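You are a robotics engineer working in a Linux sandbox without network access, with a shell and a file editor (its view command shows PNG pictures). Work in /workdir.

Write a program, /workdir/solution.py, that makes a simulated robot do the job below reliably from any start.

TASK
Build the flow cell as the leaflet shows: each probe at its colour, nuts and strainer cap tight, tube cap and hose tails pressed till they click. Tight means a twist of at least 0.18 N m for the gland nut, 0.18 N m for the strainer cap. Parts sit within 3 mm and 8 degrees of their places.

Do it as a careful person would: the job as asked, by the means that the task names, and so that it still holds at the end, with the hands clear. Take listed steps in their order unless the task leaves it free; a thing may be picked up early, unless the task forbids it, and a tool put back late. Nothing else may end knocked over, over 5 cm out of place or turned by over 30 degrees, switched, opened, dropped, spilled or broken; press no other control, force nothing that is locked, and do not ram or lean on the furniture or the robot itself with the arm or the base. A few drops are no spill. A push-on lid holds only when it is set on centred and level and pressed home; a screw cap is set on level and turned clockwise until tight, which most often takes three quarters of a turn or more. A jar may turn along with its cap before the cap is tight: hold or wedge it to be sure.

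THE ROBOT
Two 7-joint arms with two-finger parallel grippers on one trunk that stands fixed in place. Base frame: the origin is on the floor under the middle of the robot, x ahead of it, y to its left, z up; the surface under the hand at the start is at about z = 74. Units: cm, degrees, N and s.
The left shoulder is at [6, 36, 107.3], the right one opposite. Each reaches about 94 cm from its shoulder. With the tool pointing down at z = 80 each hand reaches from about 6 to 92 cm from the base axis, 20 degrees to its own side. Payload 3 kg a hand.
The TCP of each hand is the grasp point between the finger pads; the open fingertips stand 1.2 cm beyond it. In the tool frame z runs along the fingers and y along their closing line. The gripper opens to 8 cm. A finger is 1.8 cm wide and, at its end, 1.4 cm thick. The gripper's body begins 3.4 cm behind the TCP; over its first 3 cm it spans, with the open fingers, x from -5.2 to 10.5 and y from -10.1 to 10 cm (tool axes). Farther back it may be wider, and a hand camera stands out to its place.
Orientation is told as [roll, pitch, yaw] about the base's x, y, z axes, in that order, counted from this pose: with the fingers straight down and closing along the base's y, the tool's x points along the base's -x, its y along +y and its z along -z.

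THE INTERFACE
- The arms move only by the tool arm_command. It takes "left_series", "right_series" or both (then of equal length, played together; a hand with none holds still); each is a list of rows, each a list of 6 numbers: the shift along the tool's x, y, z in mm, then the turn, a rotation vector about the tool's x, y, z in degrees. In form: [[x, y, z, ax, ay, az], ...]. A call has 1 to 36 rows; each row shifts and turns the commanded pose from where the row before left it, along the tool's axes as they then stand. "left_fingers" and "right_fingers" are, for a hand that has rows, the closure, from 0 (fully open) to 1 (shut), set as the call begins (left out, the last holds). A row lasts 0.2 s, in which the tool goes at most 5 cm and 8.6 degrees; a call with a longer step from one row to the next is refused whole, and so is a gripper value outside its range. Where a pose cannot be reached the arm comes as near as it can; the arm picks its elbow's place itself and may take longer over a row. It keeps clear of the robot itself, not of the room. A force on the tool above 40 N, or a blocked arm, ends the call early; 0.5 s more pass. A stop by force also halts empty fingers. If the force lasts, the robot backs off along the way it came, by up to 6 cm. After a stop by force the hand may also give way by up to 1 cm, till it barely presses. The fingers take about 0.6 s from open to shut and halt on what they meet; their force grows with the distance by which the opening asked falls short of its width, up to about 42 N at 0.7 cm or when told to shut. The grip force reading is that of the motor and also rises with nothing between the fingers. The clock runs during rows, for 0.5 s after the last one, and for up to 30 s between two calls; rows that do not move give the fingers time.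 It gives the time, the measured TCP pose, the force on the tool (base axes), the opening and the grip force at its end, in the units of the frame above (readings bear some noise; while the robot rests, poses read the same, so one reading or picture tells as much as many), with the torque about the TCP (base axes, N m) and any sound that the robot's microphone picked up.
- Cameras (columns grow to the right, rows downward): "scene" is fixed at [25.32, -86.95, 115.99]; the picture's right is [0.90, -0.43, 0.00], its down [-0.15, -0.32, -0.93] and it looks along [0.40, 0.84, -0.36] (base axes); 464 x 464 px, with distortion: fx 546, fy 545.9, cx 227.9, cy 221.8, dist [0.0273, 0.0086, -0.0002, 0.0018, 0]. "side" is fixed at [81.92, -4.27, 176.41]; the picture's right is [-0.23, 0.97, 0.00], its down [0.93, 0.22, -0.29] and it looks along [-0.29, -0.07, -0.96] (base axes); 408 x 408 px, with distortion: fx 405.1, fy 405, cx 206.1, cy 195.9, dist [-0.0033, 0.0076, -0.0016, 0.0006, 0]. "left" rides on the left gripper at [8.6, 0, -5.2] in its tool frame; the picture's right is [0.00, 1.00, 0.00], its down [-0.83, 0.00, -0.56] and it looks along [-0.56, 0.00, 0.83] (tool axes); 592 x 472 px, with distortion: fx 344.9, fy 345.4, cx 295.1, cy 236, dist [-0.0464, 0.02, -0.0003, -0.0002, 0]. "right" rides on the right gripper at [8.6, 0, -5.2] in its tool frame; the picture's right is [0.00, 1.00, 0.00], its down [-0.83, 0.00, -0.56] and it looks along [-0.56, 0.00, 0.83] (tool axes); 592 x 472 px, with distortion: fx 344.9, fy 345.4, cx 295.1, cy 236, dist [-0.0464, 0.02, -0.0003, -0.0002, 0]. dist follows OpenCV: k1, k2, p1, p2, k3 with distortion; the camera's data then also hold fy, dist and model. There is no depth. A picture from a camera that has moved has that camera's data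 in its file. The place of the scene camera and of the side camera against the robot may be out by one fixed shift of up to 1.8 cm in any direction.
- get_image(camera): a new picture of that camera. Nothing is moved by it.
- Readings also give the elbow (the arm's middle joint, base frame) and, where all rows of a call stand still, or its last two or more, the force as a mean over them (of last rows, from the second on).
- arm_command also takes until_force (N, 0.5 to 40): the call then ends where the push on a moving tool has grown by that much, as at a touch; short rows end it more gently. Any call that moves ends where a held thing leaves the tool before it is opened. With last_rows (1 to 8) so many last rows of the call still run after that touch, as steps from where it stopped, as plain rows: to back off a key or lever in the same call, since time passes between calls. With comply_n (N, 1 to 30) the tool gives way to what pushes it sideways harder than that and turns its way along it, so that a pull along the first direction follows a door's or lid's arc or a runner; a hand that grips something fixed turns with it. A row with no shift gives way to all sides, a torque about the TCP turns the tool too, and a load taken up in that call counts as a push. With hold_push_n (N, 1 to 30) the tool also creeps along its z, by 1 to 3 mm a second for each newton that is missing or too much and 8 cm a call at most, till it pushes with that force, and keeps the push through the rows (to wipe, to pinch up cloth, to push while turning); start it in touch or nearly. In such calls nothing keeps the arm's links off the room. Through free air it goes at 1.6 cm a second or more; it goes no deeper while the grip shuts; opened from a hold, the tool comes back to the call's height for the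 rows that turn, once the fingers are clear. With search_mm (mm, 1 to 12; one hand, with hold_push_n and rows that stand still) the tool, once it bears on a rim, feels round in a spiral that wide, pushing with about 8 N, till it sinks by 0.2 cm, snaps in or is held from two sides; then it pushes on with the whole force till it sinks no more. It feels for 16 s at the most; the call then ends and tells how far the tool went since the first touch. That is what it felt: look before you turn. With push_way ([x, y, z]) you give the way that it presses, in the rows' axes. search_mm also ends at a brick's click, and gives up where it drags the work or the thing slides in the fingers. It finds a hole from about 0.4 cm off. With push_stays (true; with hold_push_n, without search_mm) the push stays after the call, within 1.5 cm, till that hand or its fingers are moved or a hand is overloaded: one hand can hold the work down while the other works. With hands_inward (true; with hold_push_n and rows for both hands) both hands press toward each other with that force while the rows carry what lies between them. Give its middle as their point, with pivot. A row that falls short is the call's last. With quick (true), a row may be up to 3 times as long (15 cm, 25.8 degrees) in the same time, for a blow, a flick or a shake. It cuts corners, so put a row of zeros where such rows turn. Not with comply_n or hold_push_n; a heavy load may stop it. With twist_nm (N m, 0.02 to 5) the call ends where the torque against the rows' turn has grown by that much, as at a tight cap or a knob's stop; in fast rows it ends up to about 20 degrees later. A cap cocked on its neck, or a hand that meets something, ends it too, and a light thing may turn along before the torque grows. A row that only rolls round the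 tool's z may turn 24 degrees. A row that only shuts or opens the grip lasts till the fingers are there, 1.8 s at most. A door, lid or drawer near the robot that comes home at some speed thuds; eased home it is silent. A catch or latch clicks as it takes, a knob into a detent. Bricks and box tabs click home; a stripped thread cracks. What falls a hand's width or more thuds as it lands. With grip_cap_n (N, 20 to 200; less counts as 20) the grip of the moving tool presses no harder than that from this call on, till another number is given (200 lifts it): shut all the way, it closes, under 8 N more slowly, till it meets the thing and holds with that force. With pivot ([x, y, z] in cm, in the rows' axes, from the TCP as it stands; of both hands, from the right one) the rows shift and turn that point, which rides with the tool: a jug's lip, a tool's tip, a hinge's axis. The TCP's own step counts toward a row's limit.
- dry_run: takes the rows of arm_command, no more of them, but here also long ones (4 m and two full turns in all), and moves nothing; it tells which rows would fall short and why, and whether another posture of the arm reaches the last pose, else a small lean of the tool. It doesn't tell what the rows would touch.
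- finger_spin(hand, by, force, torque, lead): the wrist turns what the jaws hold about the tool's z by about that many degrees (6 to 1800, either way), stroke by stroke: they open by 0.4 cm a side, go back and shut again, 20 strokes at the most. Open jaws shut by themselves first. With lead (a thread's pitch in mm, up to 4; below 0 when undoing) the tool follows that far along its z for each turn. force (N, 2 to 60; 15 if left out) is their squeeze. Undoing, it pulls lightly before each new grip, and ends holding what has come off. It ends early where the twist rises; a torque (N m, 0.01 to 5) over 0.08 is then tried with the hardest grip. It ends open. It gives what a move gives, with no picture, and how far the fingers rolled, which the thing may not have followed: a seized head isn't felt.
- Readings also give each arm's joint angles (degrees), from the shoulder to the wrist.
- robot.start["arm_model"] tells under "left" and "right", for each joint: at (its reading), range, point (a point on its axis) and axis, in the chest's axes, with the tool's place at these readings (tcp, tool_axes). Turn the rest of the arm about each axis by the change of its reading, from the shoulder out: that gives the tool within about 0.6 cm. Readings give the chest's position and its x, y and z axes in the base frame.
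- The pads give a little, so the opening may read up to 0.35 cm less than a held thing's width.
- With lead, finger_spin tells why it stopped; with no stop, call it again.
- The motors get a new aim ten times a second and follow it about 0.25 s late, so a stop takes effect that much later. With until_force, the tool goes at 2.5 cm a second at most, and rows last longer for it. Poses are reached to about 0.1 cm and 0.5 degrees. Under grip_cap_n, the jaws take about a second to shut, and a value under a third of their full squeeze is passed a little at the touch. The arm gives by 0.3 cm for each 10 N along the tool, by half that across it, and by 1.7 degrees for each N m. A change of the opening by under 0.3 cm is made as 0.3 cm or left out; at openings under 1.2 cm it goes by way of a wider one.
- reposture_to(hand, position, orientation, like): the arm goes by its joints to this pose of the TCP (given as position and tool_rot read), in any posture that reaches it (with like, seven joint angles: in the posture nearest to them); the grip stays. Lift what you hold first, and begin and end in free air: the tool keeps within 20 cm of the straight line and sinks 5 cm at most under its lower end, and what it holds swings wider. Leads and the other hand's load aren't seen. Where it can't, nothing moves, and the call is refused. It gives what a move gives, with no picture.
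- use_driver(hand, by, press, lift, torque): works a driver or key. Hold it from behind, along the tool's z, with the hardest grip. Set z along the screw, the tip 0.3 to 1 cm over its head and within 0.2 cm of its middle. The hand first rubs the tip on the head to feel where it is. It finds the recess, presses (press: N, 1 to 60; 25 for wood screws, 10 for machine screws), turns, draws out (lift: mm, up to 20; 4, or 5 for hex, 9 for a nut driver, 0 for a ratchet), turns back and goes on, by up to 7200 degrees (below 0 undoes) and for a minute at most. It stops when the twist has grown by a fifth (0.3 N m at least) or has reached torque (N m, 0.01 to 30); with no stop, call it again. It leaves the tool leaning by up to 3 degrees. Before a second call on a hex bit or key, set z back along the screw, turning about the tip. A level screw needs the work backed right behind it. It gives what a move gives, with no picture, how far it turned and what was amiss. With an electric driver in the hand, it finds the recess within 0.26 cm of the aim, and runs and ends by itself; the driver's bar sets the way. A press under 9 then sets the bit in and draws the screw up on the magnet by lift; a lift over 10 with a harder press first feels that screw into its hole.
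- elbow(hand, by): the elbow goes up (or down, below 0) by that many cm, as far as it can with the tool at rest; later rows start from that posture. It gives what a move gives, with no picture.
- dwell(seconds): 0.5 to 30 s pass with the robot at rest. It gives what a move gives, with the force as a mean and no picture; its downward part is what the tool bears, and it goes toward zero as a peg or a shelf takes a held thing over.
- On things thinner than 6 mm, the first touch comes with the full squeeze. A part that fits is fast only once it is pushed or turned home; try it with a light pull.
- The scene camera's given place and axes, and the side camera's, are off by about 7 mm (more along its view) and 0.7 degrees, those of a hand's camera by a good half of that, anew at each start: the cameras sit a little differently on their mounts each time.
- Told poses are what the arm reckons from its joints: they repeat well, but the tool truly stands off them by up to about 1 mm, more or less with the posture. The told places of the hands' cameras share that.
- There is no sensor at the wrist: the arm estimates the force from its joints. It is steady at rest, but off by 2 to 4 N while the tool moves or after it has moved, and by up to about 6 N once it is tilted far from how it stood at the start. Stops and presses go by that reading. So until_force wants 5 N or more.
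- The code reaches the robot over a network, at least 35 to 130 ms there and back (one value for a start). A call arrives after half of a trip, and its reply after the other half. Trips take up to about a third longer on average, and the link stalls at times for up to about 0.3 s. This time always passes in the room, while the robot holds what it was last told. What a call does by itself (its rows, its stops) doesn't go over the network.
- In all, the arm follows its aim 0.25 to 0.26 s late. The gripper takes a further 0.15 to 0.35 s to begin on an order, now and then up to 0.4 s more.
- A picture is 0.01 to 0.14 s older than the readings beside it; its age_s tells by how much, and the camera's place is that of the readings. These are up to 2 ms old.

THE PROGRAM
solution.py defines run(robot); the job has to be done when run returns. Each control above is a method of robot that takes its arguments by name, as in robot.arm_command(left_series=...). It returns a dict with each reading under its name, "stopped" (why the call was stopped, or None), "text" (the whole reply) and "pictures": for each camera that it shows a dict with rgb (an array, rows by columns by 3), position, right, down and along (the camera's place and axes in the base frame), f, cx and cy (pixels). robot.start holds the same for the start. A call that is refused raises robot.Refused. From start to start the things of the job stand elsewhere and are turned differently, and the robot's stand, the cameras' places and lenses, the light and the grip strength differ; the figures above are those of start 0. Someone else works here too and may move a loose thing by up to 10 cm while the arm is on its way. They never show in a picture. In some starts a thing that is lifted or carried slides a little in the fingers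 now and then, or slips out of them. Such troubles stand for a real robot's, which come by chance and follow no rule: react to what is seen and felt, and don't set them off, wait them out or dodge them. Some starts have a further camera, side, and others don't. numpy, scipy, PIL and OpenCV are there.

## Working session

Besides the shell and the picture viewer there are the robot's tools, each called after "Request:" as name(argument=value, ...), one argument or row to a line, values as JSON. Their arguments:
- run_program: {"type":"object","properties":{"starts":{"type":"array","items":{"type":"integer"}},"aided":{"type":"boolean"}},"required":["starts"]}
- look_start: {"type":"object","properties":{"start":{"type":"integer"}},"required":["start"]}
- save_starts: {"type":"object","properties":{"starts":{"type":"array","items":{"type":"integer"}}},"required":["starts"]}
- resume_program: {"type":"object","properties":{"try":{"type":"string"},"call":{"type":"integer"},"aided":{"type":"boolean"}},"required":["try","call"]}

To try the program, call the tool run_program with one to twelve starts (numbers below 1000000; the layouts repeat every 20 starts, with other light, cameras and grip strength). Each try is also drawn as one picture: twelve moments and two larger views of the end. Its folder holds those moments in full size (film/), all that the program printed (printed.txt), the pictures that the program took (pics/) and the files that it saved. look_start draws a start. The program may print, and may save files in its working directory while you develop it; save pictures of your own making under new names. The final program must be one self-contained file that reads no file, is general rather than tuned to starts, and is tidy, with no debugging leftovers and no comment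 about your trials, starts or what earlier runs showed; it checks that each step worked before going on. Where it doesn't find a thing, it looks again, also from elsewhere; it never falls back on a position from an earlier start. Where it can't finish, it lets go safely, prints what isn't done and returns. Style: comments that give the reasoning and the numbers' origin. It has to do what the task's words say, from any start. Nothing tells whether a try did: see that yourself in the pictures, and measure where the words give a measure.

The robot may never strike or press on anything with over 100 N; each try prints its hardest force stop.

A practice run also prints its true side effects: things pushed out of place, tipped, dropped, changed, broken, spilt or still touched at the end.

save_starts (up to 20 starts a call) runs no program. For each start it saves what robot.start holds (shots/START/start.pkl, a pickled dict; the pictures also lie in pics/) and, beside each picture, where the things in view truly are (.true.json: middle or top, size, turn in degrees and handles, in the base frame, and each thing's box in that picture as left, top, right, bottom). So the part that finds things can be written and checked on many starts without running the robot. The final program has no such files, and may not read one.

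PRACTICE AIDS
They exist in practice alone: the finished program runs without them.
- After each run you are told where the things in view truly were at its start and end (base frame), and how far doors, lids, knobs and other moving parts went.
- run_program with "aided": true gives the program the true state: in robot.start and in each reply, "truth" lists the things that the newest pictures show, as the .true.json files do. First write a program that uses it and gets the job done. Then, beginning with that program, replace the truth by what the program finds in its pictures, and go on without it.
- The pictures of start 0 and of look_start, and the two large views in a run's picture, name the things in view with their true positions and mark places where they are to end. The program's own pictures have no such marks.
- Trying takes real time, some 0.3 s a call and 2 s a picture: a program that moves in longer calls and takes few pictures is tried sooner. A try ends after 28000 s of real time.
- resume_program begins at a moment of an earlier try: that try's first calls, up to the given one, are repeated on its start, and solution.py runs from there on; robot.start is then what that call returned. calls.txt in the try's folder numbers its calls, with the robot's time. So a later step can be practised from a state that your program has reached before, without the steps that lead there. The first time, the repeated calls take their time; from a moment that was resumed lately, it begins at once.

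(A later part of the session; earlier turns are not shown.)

View /workdir/v/scene0.png

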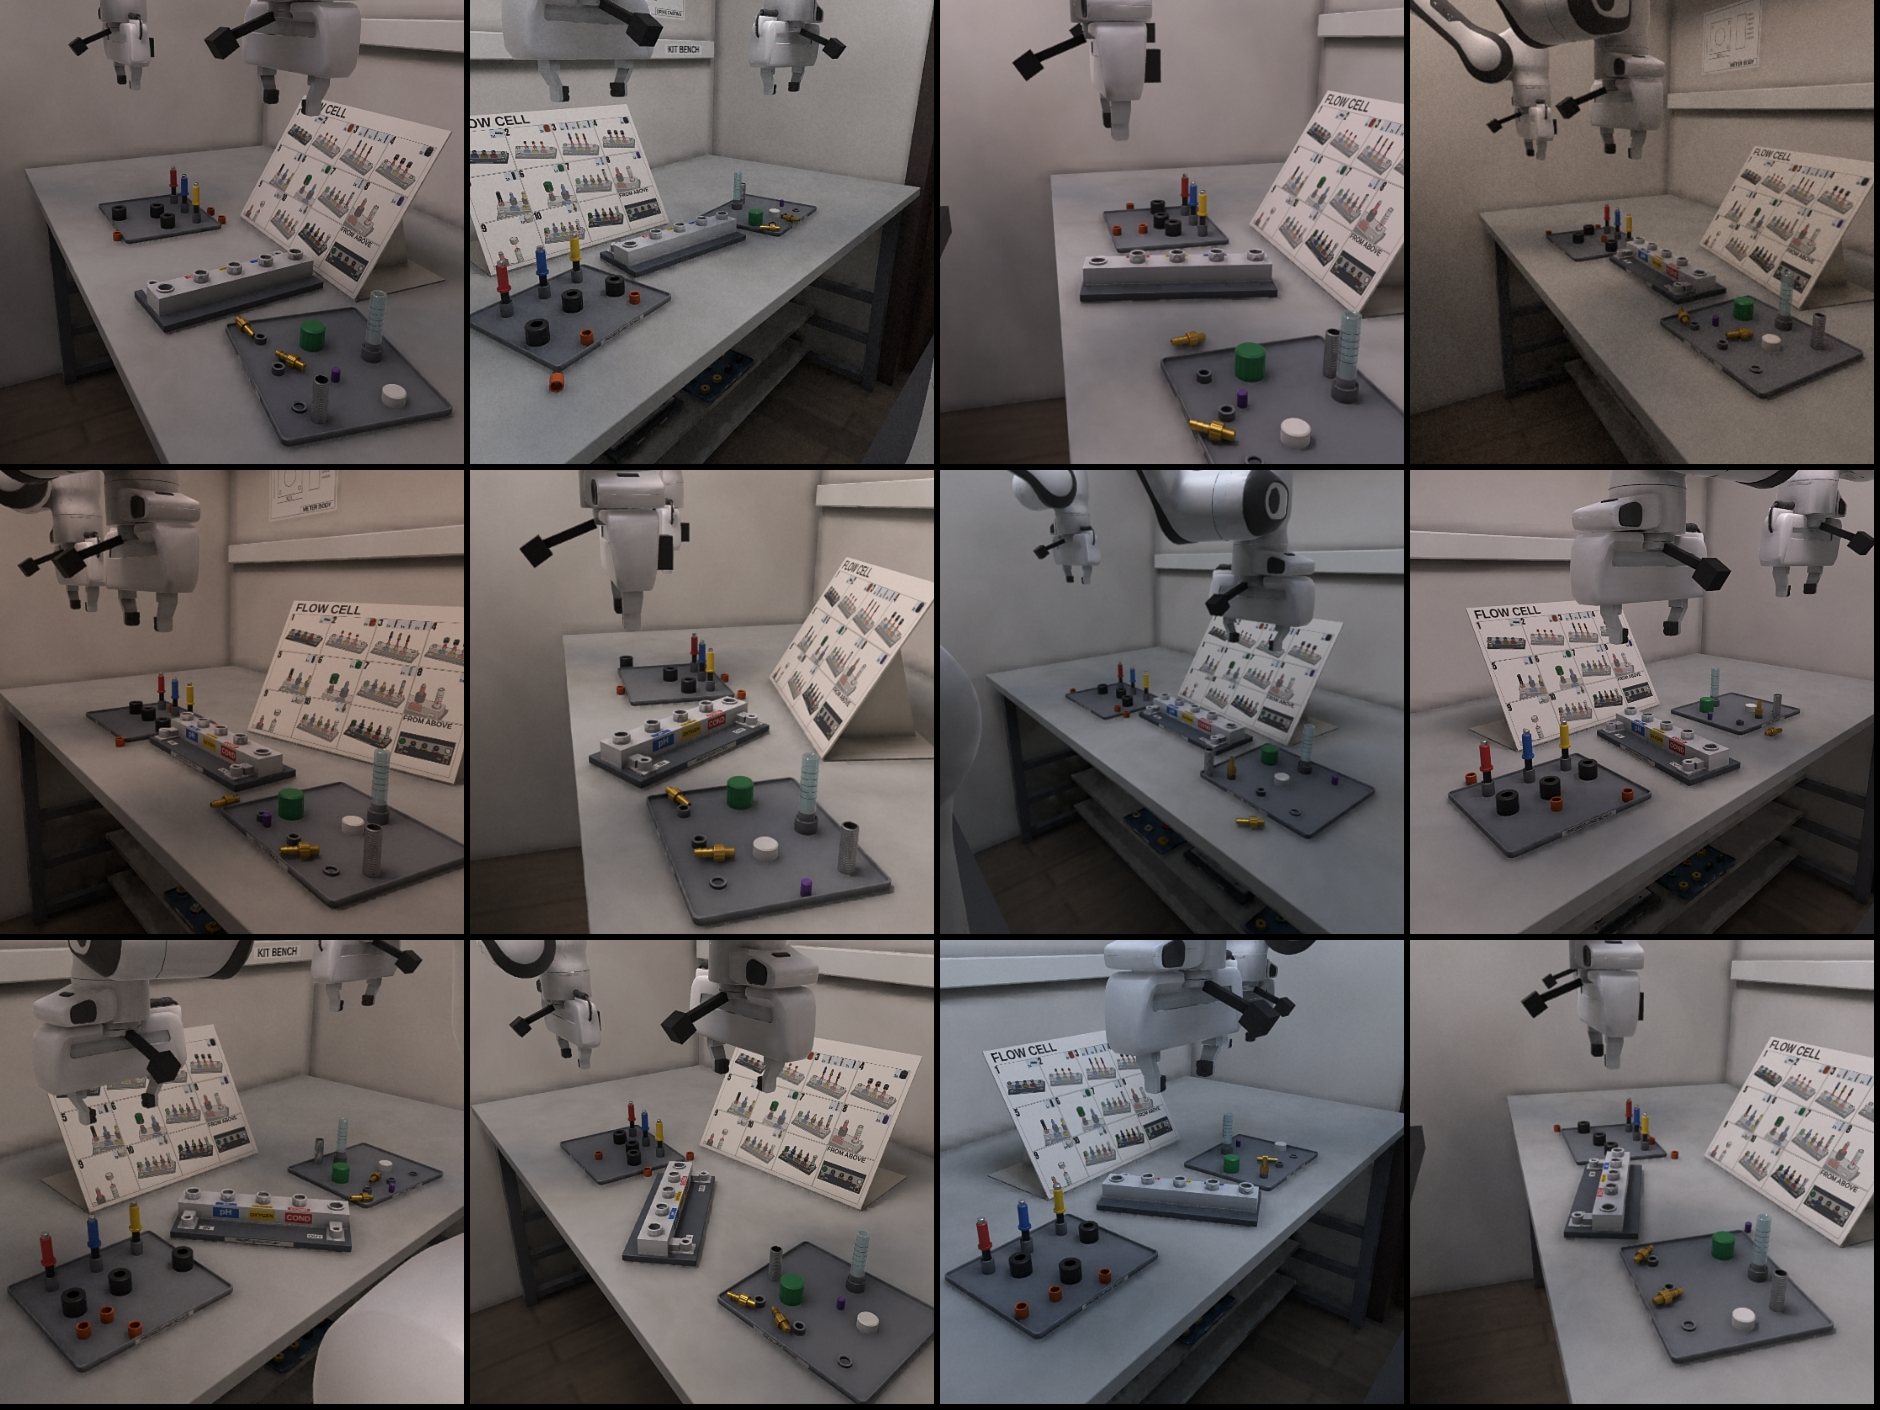

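View /workdir/v/right0.png

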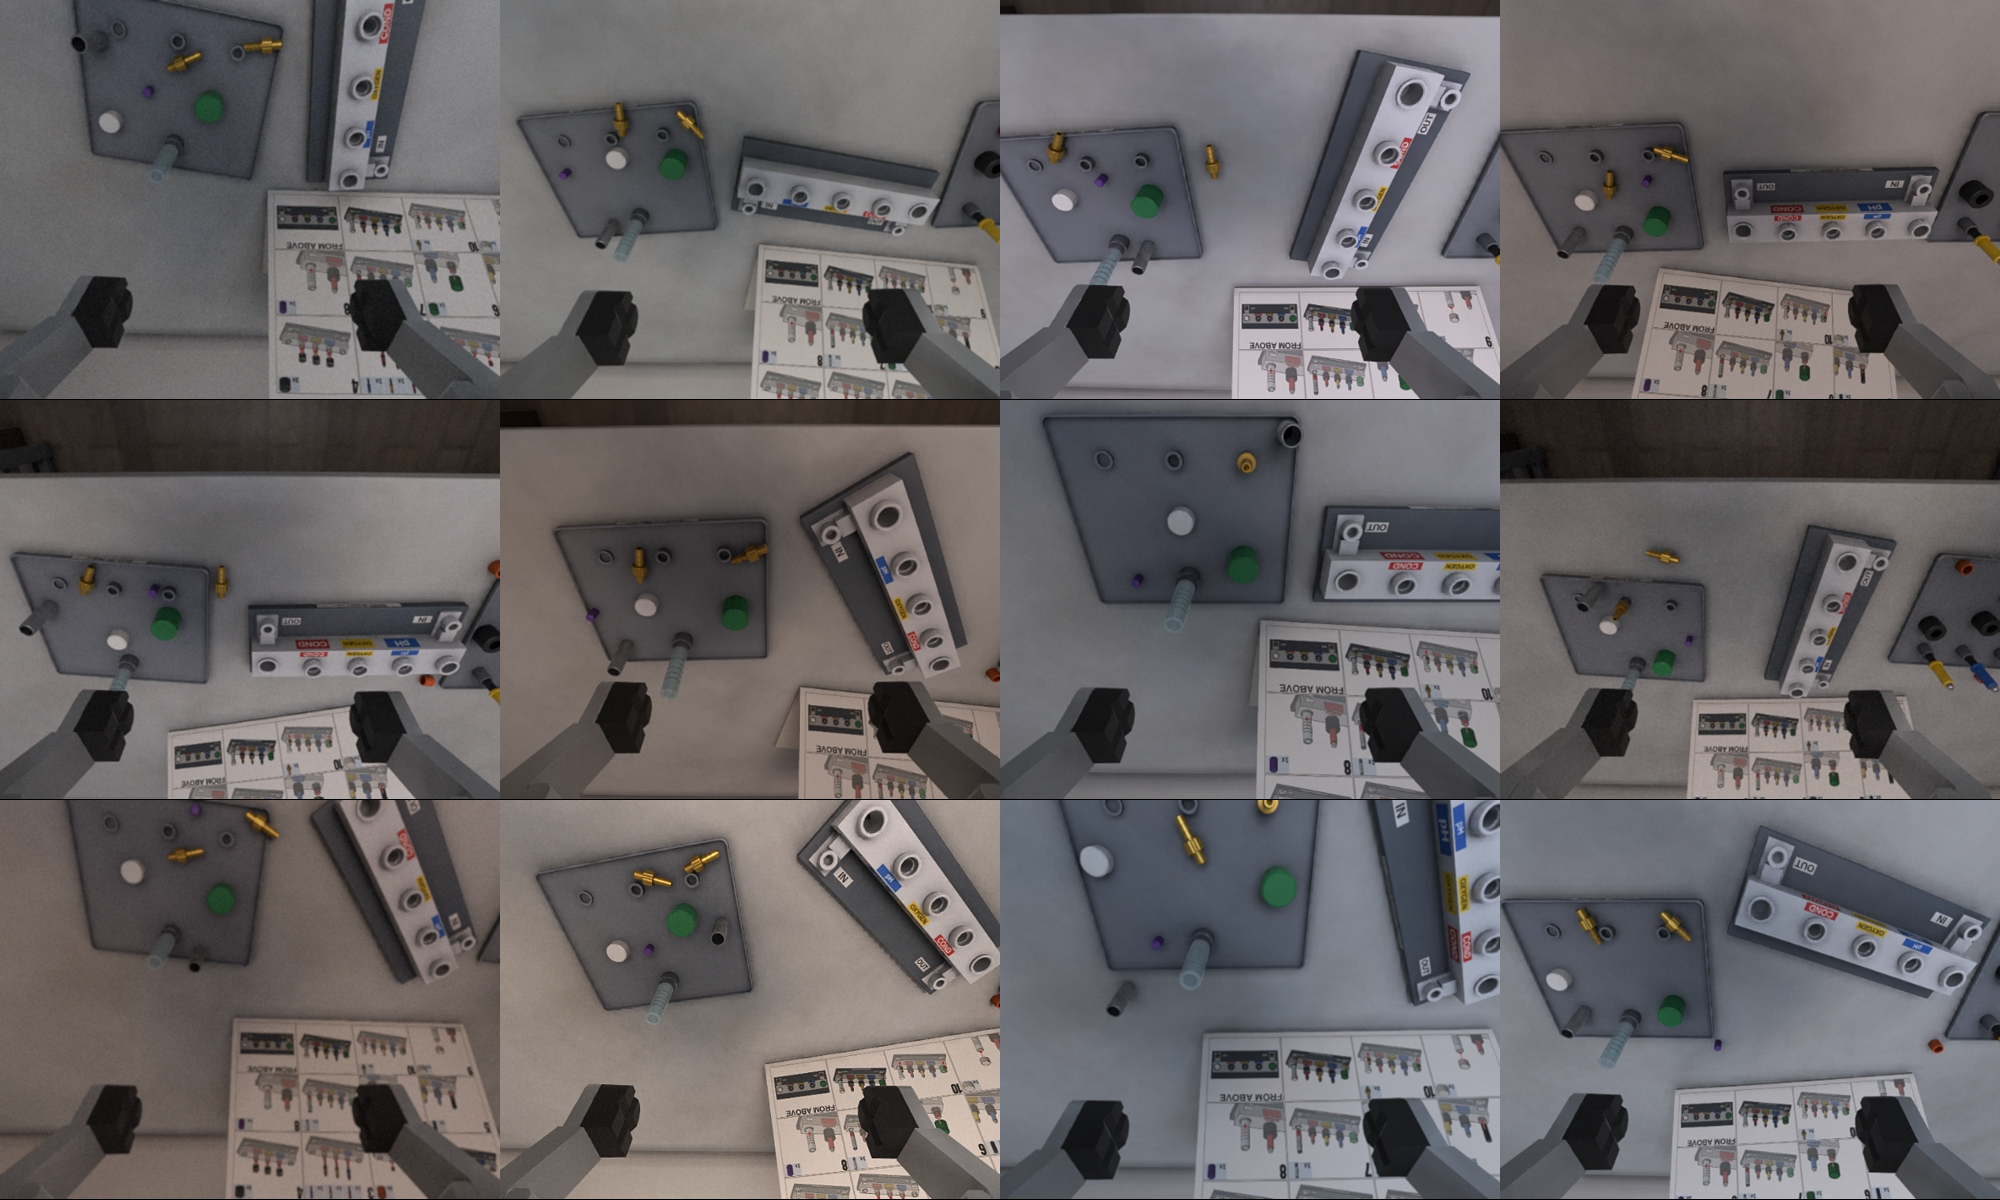

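```bash
cd /workdir; mkdir -p dev; cat > dev/lib0.py <<'E'
import numpy as np, cv2, pickle, time, os
from scipy.spatial.transform import Rotation as Rot
R0=np.diag([-1.,1.,-1.])
def rot_of(rpy): return Rot.from_euler('xyz',rpy,degrees=True).as_matrix()@R0
def rpy_of(R): return Rot.from_matrix(R@R0).as_euler('xyz',degrees=True)
class Bot:
    def __init__(s,robot):
        s.r=robot; s.last=robot.start; s.n=0
    def pose(s,h): return np.array(s.last[h+'_position'],float),rot_of(s.last[h+'_tool_rot'])
    def rows(s,h,p,R,step=3.,turn=8.):
        p0,Ra=s.pose(h); rv=Rot.from_matrix(Ra.T@R).as_rotvec(degrees=True); d=np.array(p)-p0
        n=int(max(1,np.ceil(np.linalg.norm(d)/step),np.ceil(np.linalg.norm(rv)/turn)))
        rows=[];Rk=Ra
        for k in range(n):
            rows.append(list(map(float,np.r_[Rk.T@d*10/n,rv/n]))); Rk=Rk@Rot.from_rotvec(rv/n,degrees=True).as_matrix()
        return rows
    def go(s,h,p,R,step=3.,turn=8.,**kw):
        rows=s.rows(h,p,R,step,turn)
        while rows:
            s.last=s.r.arm_command(**{h+'_series':rows[:36]},**kw); rows=rows[36:]
            if s.last['stopped']: print('STOP',s.last['stopped']); break
        return s.last
    def pic(s,c,name=None):
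        o=s.r.get_image(camera=c); s.n+=1
        p=o['pictures'][c]
        if name: pickle.dump(dict(pic=p,last={k:v for k,v in s.last.items() if k!='pictures'},truth=o.get('truth')),open(name+'.pkl','wb'))
        return p
def look_pose(cam,along_pitch,yaw=0):
    R=rot_of([0,along_pitch,yaw]); return np.array(cam)-R@np.array([8.6,0,-5.2]),R
E
cat > dev/e1.py <<'E'
def run(robot):
    b=Bot(robot); print(os.getcwd(), os.cpu_count(), [m for m in dir(robot) if not m.startswith('_')])
    t=time.time()
    b.go('left',[45,45,105],rot_of([0,0,0])); print(b.last['text']); print(b.last.keys(), list(b.last['pictures']))
    b.go('right',[60,-15,105],rot_of([0,0,0]))
    for i,(x,z) in enumerate([(68,104),(63,95)]):
        for j,y in enumerate([-19,-10,-1,8] if i==0 else [8,-1,-10,-19]):
            p,R=look_pose([x,y,z],-35)
            b.go('right',p,R); print(time.time()-t,b.last['time_s'],p,b.last['right_position'],b.last['right_tool_rot'],b.last['right_joint angles'])
            b.pic('right',f'leaf{i}{j}'); print(time.time()-t)
    print(b.last['text'])
E
cat dev/lib0.py dev/e1.py > solution.py
```

```text
(no output)
```

Request:
run_program(
  starts=[0],
  aided=true,
)

```text
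start 0: the program ran to its end; ended at 16 s after 18 calls; force stops 0; side effects: none; picture: runs/002_start0/film.png
truly, at the start (base frame, cm): flow cell block middle [61.1, -15.4, 76.9], turned -176.0 degrees; probe seal middle [73.4, 14.3, 74.8], turned -16.0 degrees; acidity probe middle [68.1, 23.0, 78.9], turned -90.0 degrees; probe seal middle [73.3, 20.2, 74.8], turned -6.0 degrees; oxygen probe middle [68.1, 16.0, 78.9], turned -90.0 degrees; probe seal middle [50.1, 14.3, 74.8], turned -169.0 degrees; conductivity probe middle [68.1, 30.0, 78.9], turned -90.0 degrees; strainer screen middle [56.8, -46.7, 77.2], turned -89.0 degrees; sight tube middle [70.0, -39.7, 79.3], turned -100.0 degrees; meter float middle [62.7, -41.8, 75.4], turned 70.0 degrees; gland nut middle [53.4, 24.8, 75.8], turned -176.0 degrees; gland nut middle [61.5, 23.0, 75.8], turned -90.0 degrees; gland nut middle [61.5, 16.0, 75.8], turned -90.0 degrees; strainer cap middle [64.4, -34.1, 76.1], turned -100.0 degrees; tube cap middle [66.7, -47.7, 75.2], turned 179.0 degrees; hose tail middle [57.5, -27.5, 75.4], turned -160.0 degrees
truly, at the end (base frame, cm): flow cell block middle [61.1, -15.4, 76.9], turned -176.0 degrees; probe seal middle [73.4, 14.3, 74.8], turned -16.0 degrees; acidity probe middle [68.1, 23.0, 78.9], turned -90.0 degrees; probe seal middle [73.3, 20.2, 74.8], turned -6.0 degrees; oxygen probe middle [68.1, 16.0, 78.9], turned -90.0 degrees; probe seal middle [50.1, 14.3, 74.8], turned -169.0 degrees; conductivity probe middle [68.1, 30.0, 78.9], turned -90.0 degrees; strainer screen middle [56.8, -46.7, 77.2], turned -89.0 degrees; sight tube middle [70.0, -39.7, 79.3], turned -100.0 degrees; meter float middle [62.7, -41.8,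 75.4], turned 70.0 degrees; gland nut middle [53.4, 24.8, 75.8], turned -176.0 degrees; gland nut middle [61.5, 23.0, 75.8], turned -90.0 degrees; gland nut middle [61.5, 16.0, 75.8], turned -90.0 degrees; strainer cap middle [64.4, -34.1, 76.1], turned -100.0 degrees; tube cap middle [66.7, -47.7, 75.2], turned 179.0 degrees; hose tail middle [57.5, -27.5, 75.4], turned -160.0 degrees
ft_position', 'left_tool_rot', 'left_ft_force', 'left_ft_torque', 'left_finger_gap', 'left_finger_force', 'left_joint angles', 'left_elbow', 'right_position', 'right_tool_rot', 'right_ft_force', 'right_ft_torque', 'right_finger_gap', 'right_finger_force', 'right_joint angles', 'right_elbow', "left joints allow a turn about the tool's z of", 'chest position', 'chest axes', 'truth', 'pictures']) []
9.83265733718872 6.1 [ 78.02730505 -19.         104.67316672] [77.99, -18.94, 104.67] [0.4, -34.8, -0.2] [13.0, 22.2, 0.1, 104.2, -20.7, 20.7, 30.4]
11.548526525497437
13.509393215179443 7.4 [ 78.02730505 -10.         104.67316672] [78.13, -10.18, 104.63] [-0.4, -35.1, 0.1] [22.1, 26.9, -2.3, 96.1, -25.6, 26.0, 40.4]
14.536978960037231
16.661569118499756 8.8 [ 78.02730505  -1.         104.67316672] [77.99, -0.89, 104.68] [0.1, -35.2, -0.2] [29.4, 33.8, -2.5, 84.5, -26.9, 32.8, 46.8]
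17.7267587184906
19.964741945266724 10.1 [ 78.02730505   8.         104.67316672] [77.99, 7.91, 104.75] [0.2, -35.0, -0.2] [35.1, 44.1, -2.0, 66.7, -26.2, 42.3, 49.4]
21.13285756111145
23.3543119430542 11.6 [73.02730505  8.         95.67316672] [72.99, 8.01, 95.62] [-0.3, -35.1, 0.2] [40.0, 41.4, -6.7, 84.0, -32.7, 29.7, 61.1]
24.836649417877197
27.198245525360107 13.1 [73.02730505 -1.         95.67316672] [73.08, -0.95, 95.7] [0.2, -34.8, 0.2] [34.7, 33.2, -8.2, 98.6, -34.1, 20.6, 58.1]
28.351290702819824
31.018057346343994 14.5 [ 73.02730505 -10.          95.67316672] [73.01, -9.99, 95.63] [0.2, -34.9, -0.2] [28.8, 27.5, -9.7, 109.1, -35.0, 13.3, 53.8]
32.118507862091064
34.579142808914185 16.0 [ 73.02730505 -19.          95.67316672] [72.97, -18.93, 95.7] [0.2, -34.9, -0.3] [19.8, 23.5, -8.4, 116.5, -33.3, 7.3, 45.2]
35.961108446121216
time_s: 16.0
left_position: [45.0, 44.93, 104.96]
left_tool_rot: [0.0, 0.0, 0.0]
left_ft_force: [-1.6, 0.1, -0.9]
left_ft_torque: [-0.05, 0.01, -0.14]
left_finger_gap: 8.0
left_finger_force: 0.1
left_joint angles: [-2.0, -24.8, -10.4, 147.1, -5.1, 57.5, -8.7]
left_elbow: [0.09, 37.3, 139.4]
right_position: [72.97, -18.93, 95.7]
right_tool_rot: [0.2, -34.9, -0.3]
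right_ft_force: [0.6, 1.8, 0.6]
right_ft_torque: [-0.11, 0.16, -0.02]
right_finger_gap: 8.0
right_finger_force: 0.0
right_joint angles: [19.8, 23.5, -8.4, 116.5, -33.3, 7.3, 45.2]
right_elbow: [25.31, -30.31, 133.0]
right joints allow a turn about the tool's z of: [150.0, -280.0]
chest position: [-0.01, 0.01, 107.3]
chest axes: [[1.0, 0.0, 0.0001], [0.0, 1.0, -0.0001], [-0.0001, 0.0001, 1.0]]
```

```bash
cd /workdir; find runs | head -80; head -c 1500 runs/002_start0/printed.txt; cat runs/002_start0/calls.txt | cut -c1-200
```

```text
runs
runs/002_start0
runs/002_start0/leaf11.pkl
runs/002_start0/film
runs/002_start0/film/10_16s.png
runs/002_start0/film/05_6s.png
runs/002_start0/film/01_0s.png
runs/002_start0/film/03_6s.png
runs/002_start0/film/08_12s.png
runs/002_start0/film/09_12s.png
runs/002_start0/film/06_12s.png
runs/002_start0/film/02_6s.png
runs/002_start0/film/04_6s.png
runs/002_start0/film/11_16s.png
runs/002_start0/film/07_12s.png
runs/002_start0/film/00_0s.png
runs/002_start0/leaf12.pkl
runs/002_start0/leaf03.pkl
runs/002_start0/calls.txt
runs/002_start0/solution.py
runs/002_start0/leaf13.pkl
runs/002_start0/leaf01.pkl
runs/002_start0/leaf00.pkl
runs/002_start0/printed.txt
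runs/002_start0/leaf10.pkl
runs/002_start0/pics
runs/002_start0/pics/014_right.json
runs/002_start0/pics/016_right.json
runs/002_start0/pics/005_right.png
runs/002_start0/pics/011_right.json
runs/002_start0/pics/000_scene.png
runs/002_start0/pics/007_right.json
runs/002_start0/pics/000_left.json
runs/002_start0/pics/018_right.png
runs/002_start0/pics/000_left.png
runs/002_start0/pics/005_right.json
runs/002_start0/pics/000_scene.json
runs/002_start0/pics/011_right.png
runs/002_start0/pics/016_right.png
runs/002_start0/pics/009_right.json
runs/002_start0/pics/000_right.png
runs/002_start0/pics/018_right.json
runs/002_start0/pics/020_right.json
runs/002_start0/pics/009_right.png
runs/002_start0/pics/014_right.png
runs/002_start0/pics/007_right.png
runs/002_start0/pics/000_side.json
runs/002_start0/pics/020_right.png
runs/002_start0/pics/000_right.json
runs/002_start0/pics/000_side.png
runs/002_start0/leaf02.pkl
runs/002_start0/film.png
/workdir/runs/002_start0 2 ['Refused', 'start']
time_s: 2.4
left_position: [44.99, 44.96, 104.97]
left_tool_rot: [-0.1, -0.1, 0.0]
left_ft_force: [-1.8, 0.9, 0.1]
left_ft_torque: [-0.15, -0.01, -0.15]
left_finger_gap: 8.0
left_finger_force: 0.0
left_joint angles: [-2.0, -24.9, -10.5, 147.2, -5.1, 57.4, -8.9]
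left_elbow: [-0.02, 37.3, 139.39]
right_position: [61.91, -28.98, 107.46]
right_tool_rot: [0.0, -0.1, 0.1]
right_ft_force: [0.0, -0.4, 0.1]
right_ft_torque: [-0.06, 0.15, -0.08]
right_finger_gap: 8.0
right_finger_force: 0.0
right_joint angles: [5.0, 2.5, 2.2, 114.9, -0.1, 62.5, 7.1]
right_elbow: [15.5, -34.9, 138.5]
left joints allow a turn about the tool's z of: [240.0, -180.0]
chest position: [0.01, -0.01, 107.3]
chest axes: [[1.0, 0.0, -0.0001], [0.0, 1.0, 0.0001], [0.0001, -0.0001, 1.0]]
dict_keys(['stopped', 'text', 'time_s', 'left_position', 'left_tool_rot', 'left_ft_force', 'left_ft_torque', 'left_finger_gap', 'left_finger_force', 'left_joint angles', 'left_elbow', 'right_position', 'right_tool_rot', 'right_ft_force', 'right_ft_torque', 'right_finger_gap', 'right_finger_force', 'right_joint angles', 'right_elbow', "left joints allow a turn about the tool's z of", 'chest position', 'chest axes', 'truth', 'pictures']) []
9.83265733718872 6.1 [ 78.02730505 -19.         104.67316672] [77.99, -18.94, 104.67] [0.4, -34.8, -0.2] [13.0, 22.2, 0.1, 104.2, -20.7, 20.7, 30.4]
11.548526525497437
13.509393215179443 7.4 [ 78.02730505 -10.         104.67316672] [78.13, -10.18, 101 2.4 s arm_command
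2 4.0 s arm_command
3 6.1 s arm_command
4 6.2 s get_image
5 7.4 s arm_command
6 7.4 s get_image
7 8.8 s arm_command
8 8.9 s get_image
9 10.1 s arm_command
10 10.2 s get_image
11 11.6 s arm_command
12 11.7 s get_image
13 13.1 s arm_command
14 13.1 s get_image
15 14.5 s arm_command
16 14.6 s get_image
17 16.0 s arm_command
18 16.3 s get_image
```

```bash
cd /workdir; cat > dev/mont.py <<'E'
import sys,pickle,cv2,numpy as np
def load(f):
    if f.endswith('.pkl'):
        d=pickle.load(open(f,'rb')); return (d['pic'] if 'pic' in d else d)['rgb'][:,:,::-1]
    return cv2.imread(f)
def mont(files,out,cols=2,scale=1.5,rot=False,crop=None,gain=1.0):
    ims=[]
    for f in files:
        im=load(f) if isinstance(f,str) else f
        if crop: im=im[crop[1]:crop[3],crop[0]:crop[2]]
        if rot: im=im[::-1,::-1]
        im=cv2.resize(np.ascontiguousarray(im),None,fx=scale,fy=scale,interpolation=cv2.INTER_CUBIC if scale>=1 else cv2.INTER_AREA)
        im=np.clip(im*float(gain),0,255).astype(np.uint8)
        if isinstance(f,str): cv2.putText(im,f.split('/')[-1][:-4],(3,14),0,0.5,(0,255,255),1)
        ims.append(im)
    H=max(i.shape[0] for i in ims);W=max(i.shape[1] for i in ims)
    M=np.zeros((H*((len(ims)+cols-1)//cols),W*cols,3),np.uint8)
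    for k,i in enumerate(ims): M[k//cols*H:k//cols*H+i.shape[0],k%cols*W:k%cols*W+i.shape[1]]=i
    cv2.imwrite(out,M)
if __name__=='__main__':
    import argparse
    a=argparse.ArgumentParser();a.add_argument('files',nargs='+');a.add_argument('-o',default='v/m.png');a.add_argument('-c',type=int,default=2);a.add_argument('-s',type=float,default=1.5);a.add_argument('-r',action='store_true');a.add_argument('-k',type=int,nargs=4);a.add_argument('-g',type=float,default=1.)
    a=a.parse_args(); mont(a.files,a.o,a.c,a.s,a.r,a.k,a.g)
E
R=runs/002_start0; python3 dev/mont.py $R/leaf03.pkl $R/leaf01.pkl $R/leaf10.pkl $R/leaf12.pkl -r -s 1.7
```

```text
(no output)
```

View /workdir/v/m.png

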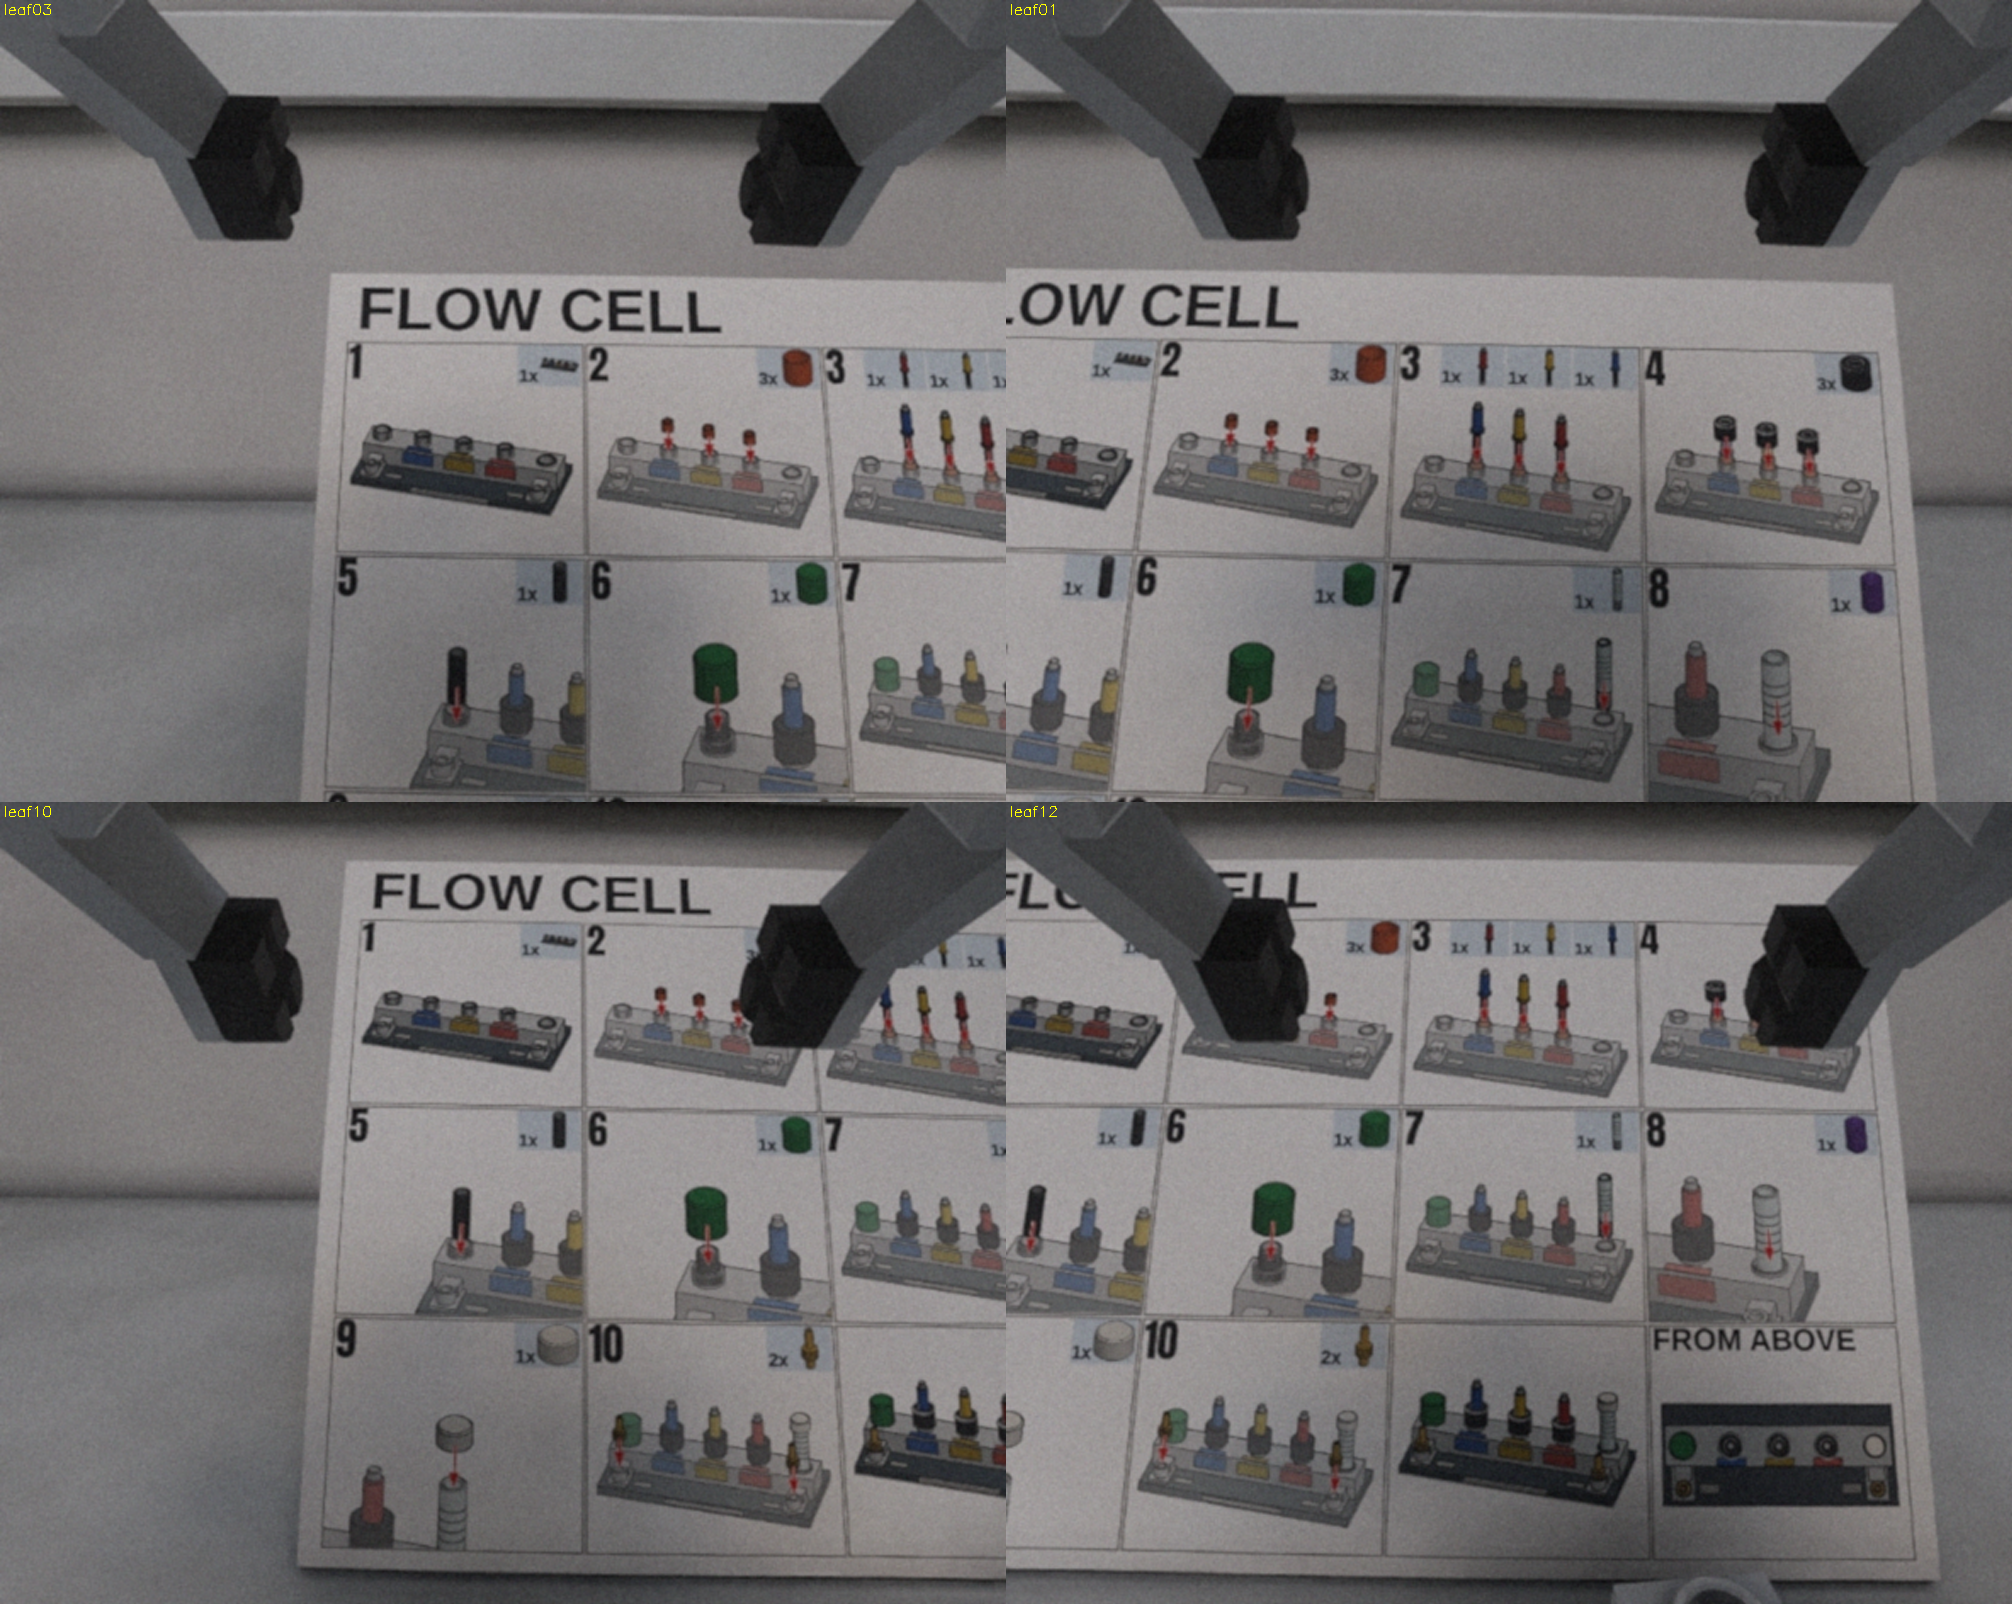

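```bash
cd /workdir; cat >> dev/lib0.py <<'E'
CAM=np.array([8.6,0,-5.2]); ALONG=np.array([-0.5613,0,0.8276]); DOWN=np.array([-0.8276,0,-0.5613])
def aim(target,dist,pitch,yaw,up=0.1):
    R=rot_of([0,pitch,yaw]); d=ALONG-up*DOWN; d/=np.linalg.norm(d)
    return np.array(target)-R@d*dist-R@CAM,R
E
cat > dev/e2.py <<'E'
def run(robot):
    b=Bot(robot)
    b.go('left',[45,45,105],rot_of([0,0,0]))
    c=np.array([57.7,-5.6]); a=np.radians(171); ex=np.array([np.cos(a),np.sin(a)]); ey=np.array([-ex[1],ex[0]])
    def B(x,y,z): return np.r_[c+x*ex+y*ey,z]
    def shot(name,t,d,pitch,yaw,h='right',up=0.1):
        p,R=aim(t,d,pitch,yaw,up); print(name,p.round(1))
        b.go(h,p,R); b.pic(h,name)
    shot('top',B(0,0,78),30,30,0,up=0.05)
    shot('top2',B(0,0,78),28,30,-99)
    for x in (-12,-6,0,6,12): shot(f'b{x}',B(x,0,79),14,20,-99)
    for x in (12,0,-12): shot(f'c{x}',B(x,-1,78),16,-20,-99)
    b.go('right',[55,-15,95],rot_of([0,0,0]))
    shot('tail_a',[55,-24.5,75],13,10,0)
    shot('tail_b',[55,-24.5,75],13,10,-85)
    b.go('right',[55,-30,95],rot_of([0,0,0]))
    shot('float',[57.3,-38.7,75.4],15,-10,0,up=0.2)
    b.go('right',[58,-38,95],rot_of([0,0,0]))
    shot('tube',[68.3,-38,80],18,-20,0,up=0)
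    b.go('right',[58,-38,95],rot_of([0,0,0]))
    shot('tray',[60,-40,75],25,25,0)
    b.go('right',[50,-38,105],rot_of([0,0,0]))
    shot('probes',[67.2,22,79],20,-20,0,'left',0)
    shot('nut',[60.6,21.9,76],16,10,0,'left')
    shot('seal',[56.4,19.1,75.5],13,10,0,'left')
    shot('seal2',[51.3,19,75.5],15,-15,0,'left',0.2)
E
cat dev/lib0.py dev/e2.py > solution.py
```

```text
(no output)
```

Request:
run_program(
  starts=[2],
  aided=true,
)

```text
start 2: the program ran to its end; ended at 49 s after 44 calls; force stops 0; side effects: none; picture: runs/003_start2/film.png
truly, at the start (base frame, cm): flow cell block middle [57.7, -5.6, 76.9], turned 171.0 degrees; probe seal middle [56.4, 19.1, 75.3], turned -65.0 degrees; acidity probe middle [67.2, 22.0, 78.9], turned -89.0 degrees; probe seal middle [56.4, 36.4, 74.8], turned 155.0 degrees; oxygen probe middle [67.3, 15.0, 78.9], turned -89.0 degrees; probe seal middle [51.3, 19.0, 75.3], turned 88.0 degrees; conductivity probe middle [67.1, 29.0, 78.9], turned -89.0 degrees; strainer screen middle [68.9, -35.1, 77.2], turned 12.0 degrees; sight tube middle [68.3, -39.3, 79.3], turned -86.0 degrees; meter float middle [57.3, -38.7, 75.4], turned -111.0 degrees; gland nut middle [61.7, 31.5, 75.8], turned -73.0 degrees; gland nut middle [60.6, 21.9, 75.8], turned -89.0 degrees; gland nut middle [62.0, 16.8, 75.8], turned -18.0 degrees; strainer cap middle [60.0, -33.1, 76.1], turned -50.0 degrees; tube cap middle [60.5, -44.7, 75.2], turned -163.0 degrees; hose tail middle [55.0, -24.5, 74.9], turned -85.0 degrees
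truly, at the end (base frame, cm): flow cell block middle [57.7, -5.6, 76.9], turned 171.0 degrees; probe seal middle [56.4, 19.1, 75.3], turned -65.0 degrees; acidity probe middle [67.2, 22.0, 78.9], turned -89.0 degrees; probe seal middle [56.4, 36.4, 74.8], turned 155.0 degrees; oxygen probe middle [67.3, 15.0, 78.9], turned -89.0 degrees; probe seal middle [51.3, 19.0, 75.3], turned 88.0 degrees; conductivity probe middle [67.1, 29.0, 78.9], turned -89.0 degrees; strainer screen middle [68.9, -35.1, 77.2], turned 12.0 degrees; sight tube middle [68.3, -39.3, 79.3], turned -86.0 degrees; meter float middle [57.3, -38.7, 75.4], turned -111.0 degrees; gland nut middle [61.7, 31.5, 75.8], turned -73.0 degrees; gland nut middle [60.6, 21.9, 75.8], turned -89.0 degrees; gland nut middle [62.0, 16.8, 75.8], turned -18.0 degrees; strainer cap middle [60.0, -33.1, 76.1], turned -50.0 degrees; tube cap middle [60.5, -44.7, 75.2], turned -163.0 degrees; hose tail middle [55.0, -24.5, 74.9], turned -85.0 degrees
top [61.9 -5.6 99.2]
top2 [ 56.8 -11.1  97.2]
b-12 [ 68.9 -11.7  85. ]
b-6 [ 63.  -10.7  85. ]
b0 [57.  -9.8 85. ]
b6 [51.1 -8.9 85. ]
b12 [45.2 -7.9 85. ]
c12 [46.3 -0.6 86.7]
c0 [58.2 -2.5 86.7]
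c-12 [70.  -4.4 86.7]
tail_a [ 58.5 -24.5  80.7]
tail_b [ 55.3 -27.9  80.7]
float [ 58.5 -38.7  84.4]
tube [ 63.6 -38.   88.6]
tray [ 64.1 -40.   91.6]
probes [60.8 22.  88.8]
nut [63.1 21.9 84.6]
seal [59.9 19.1 81.2]
seal2 [51.8 19.  84.5]
```

```bash
cd /workdir; R=runs/003_start2; python3 dev/mont.py $R/top.pkl $R/top2.pkl $R/b-12.pkl $R/b0.pkl $R/b12.pkl $R/c12.pkl $R/c0.pkl $R/c-12.pkl $R/tray.pkl -r -s 1.1 -c 3; python3 dev/mont.py $R/tail_a.pkl $R/tail_b.pkl $R/float.pkl $R/tube.pkl $R/probes.pkl $R/nut.pkl $R/seal.pkl $R/seal2.pkl  -r -s 1.1 -c 3 -o v/m2.png
```

```text
(no output)
```

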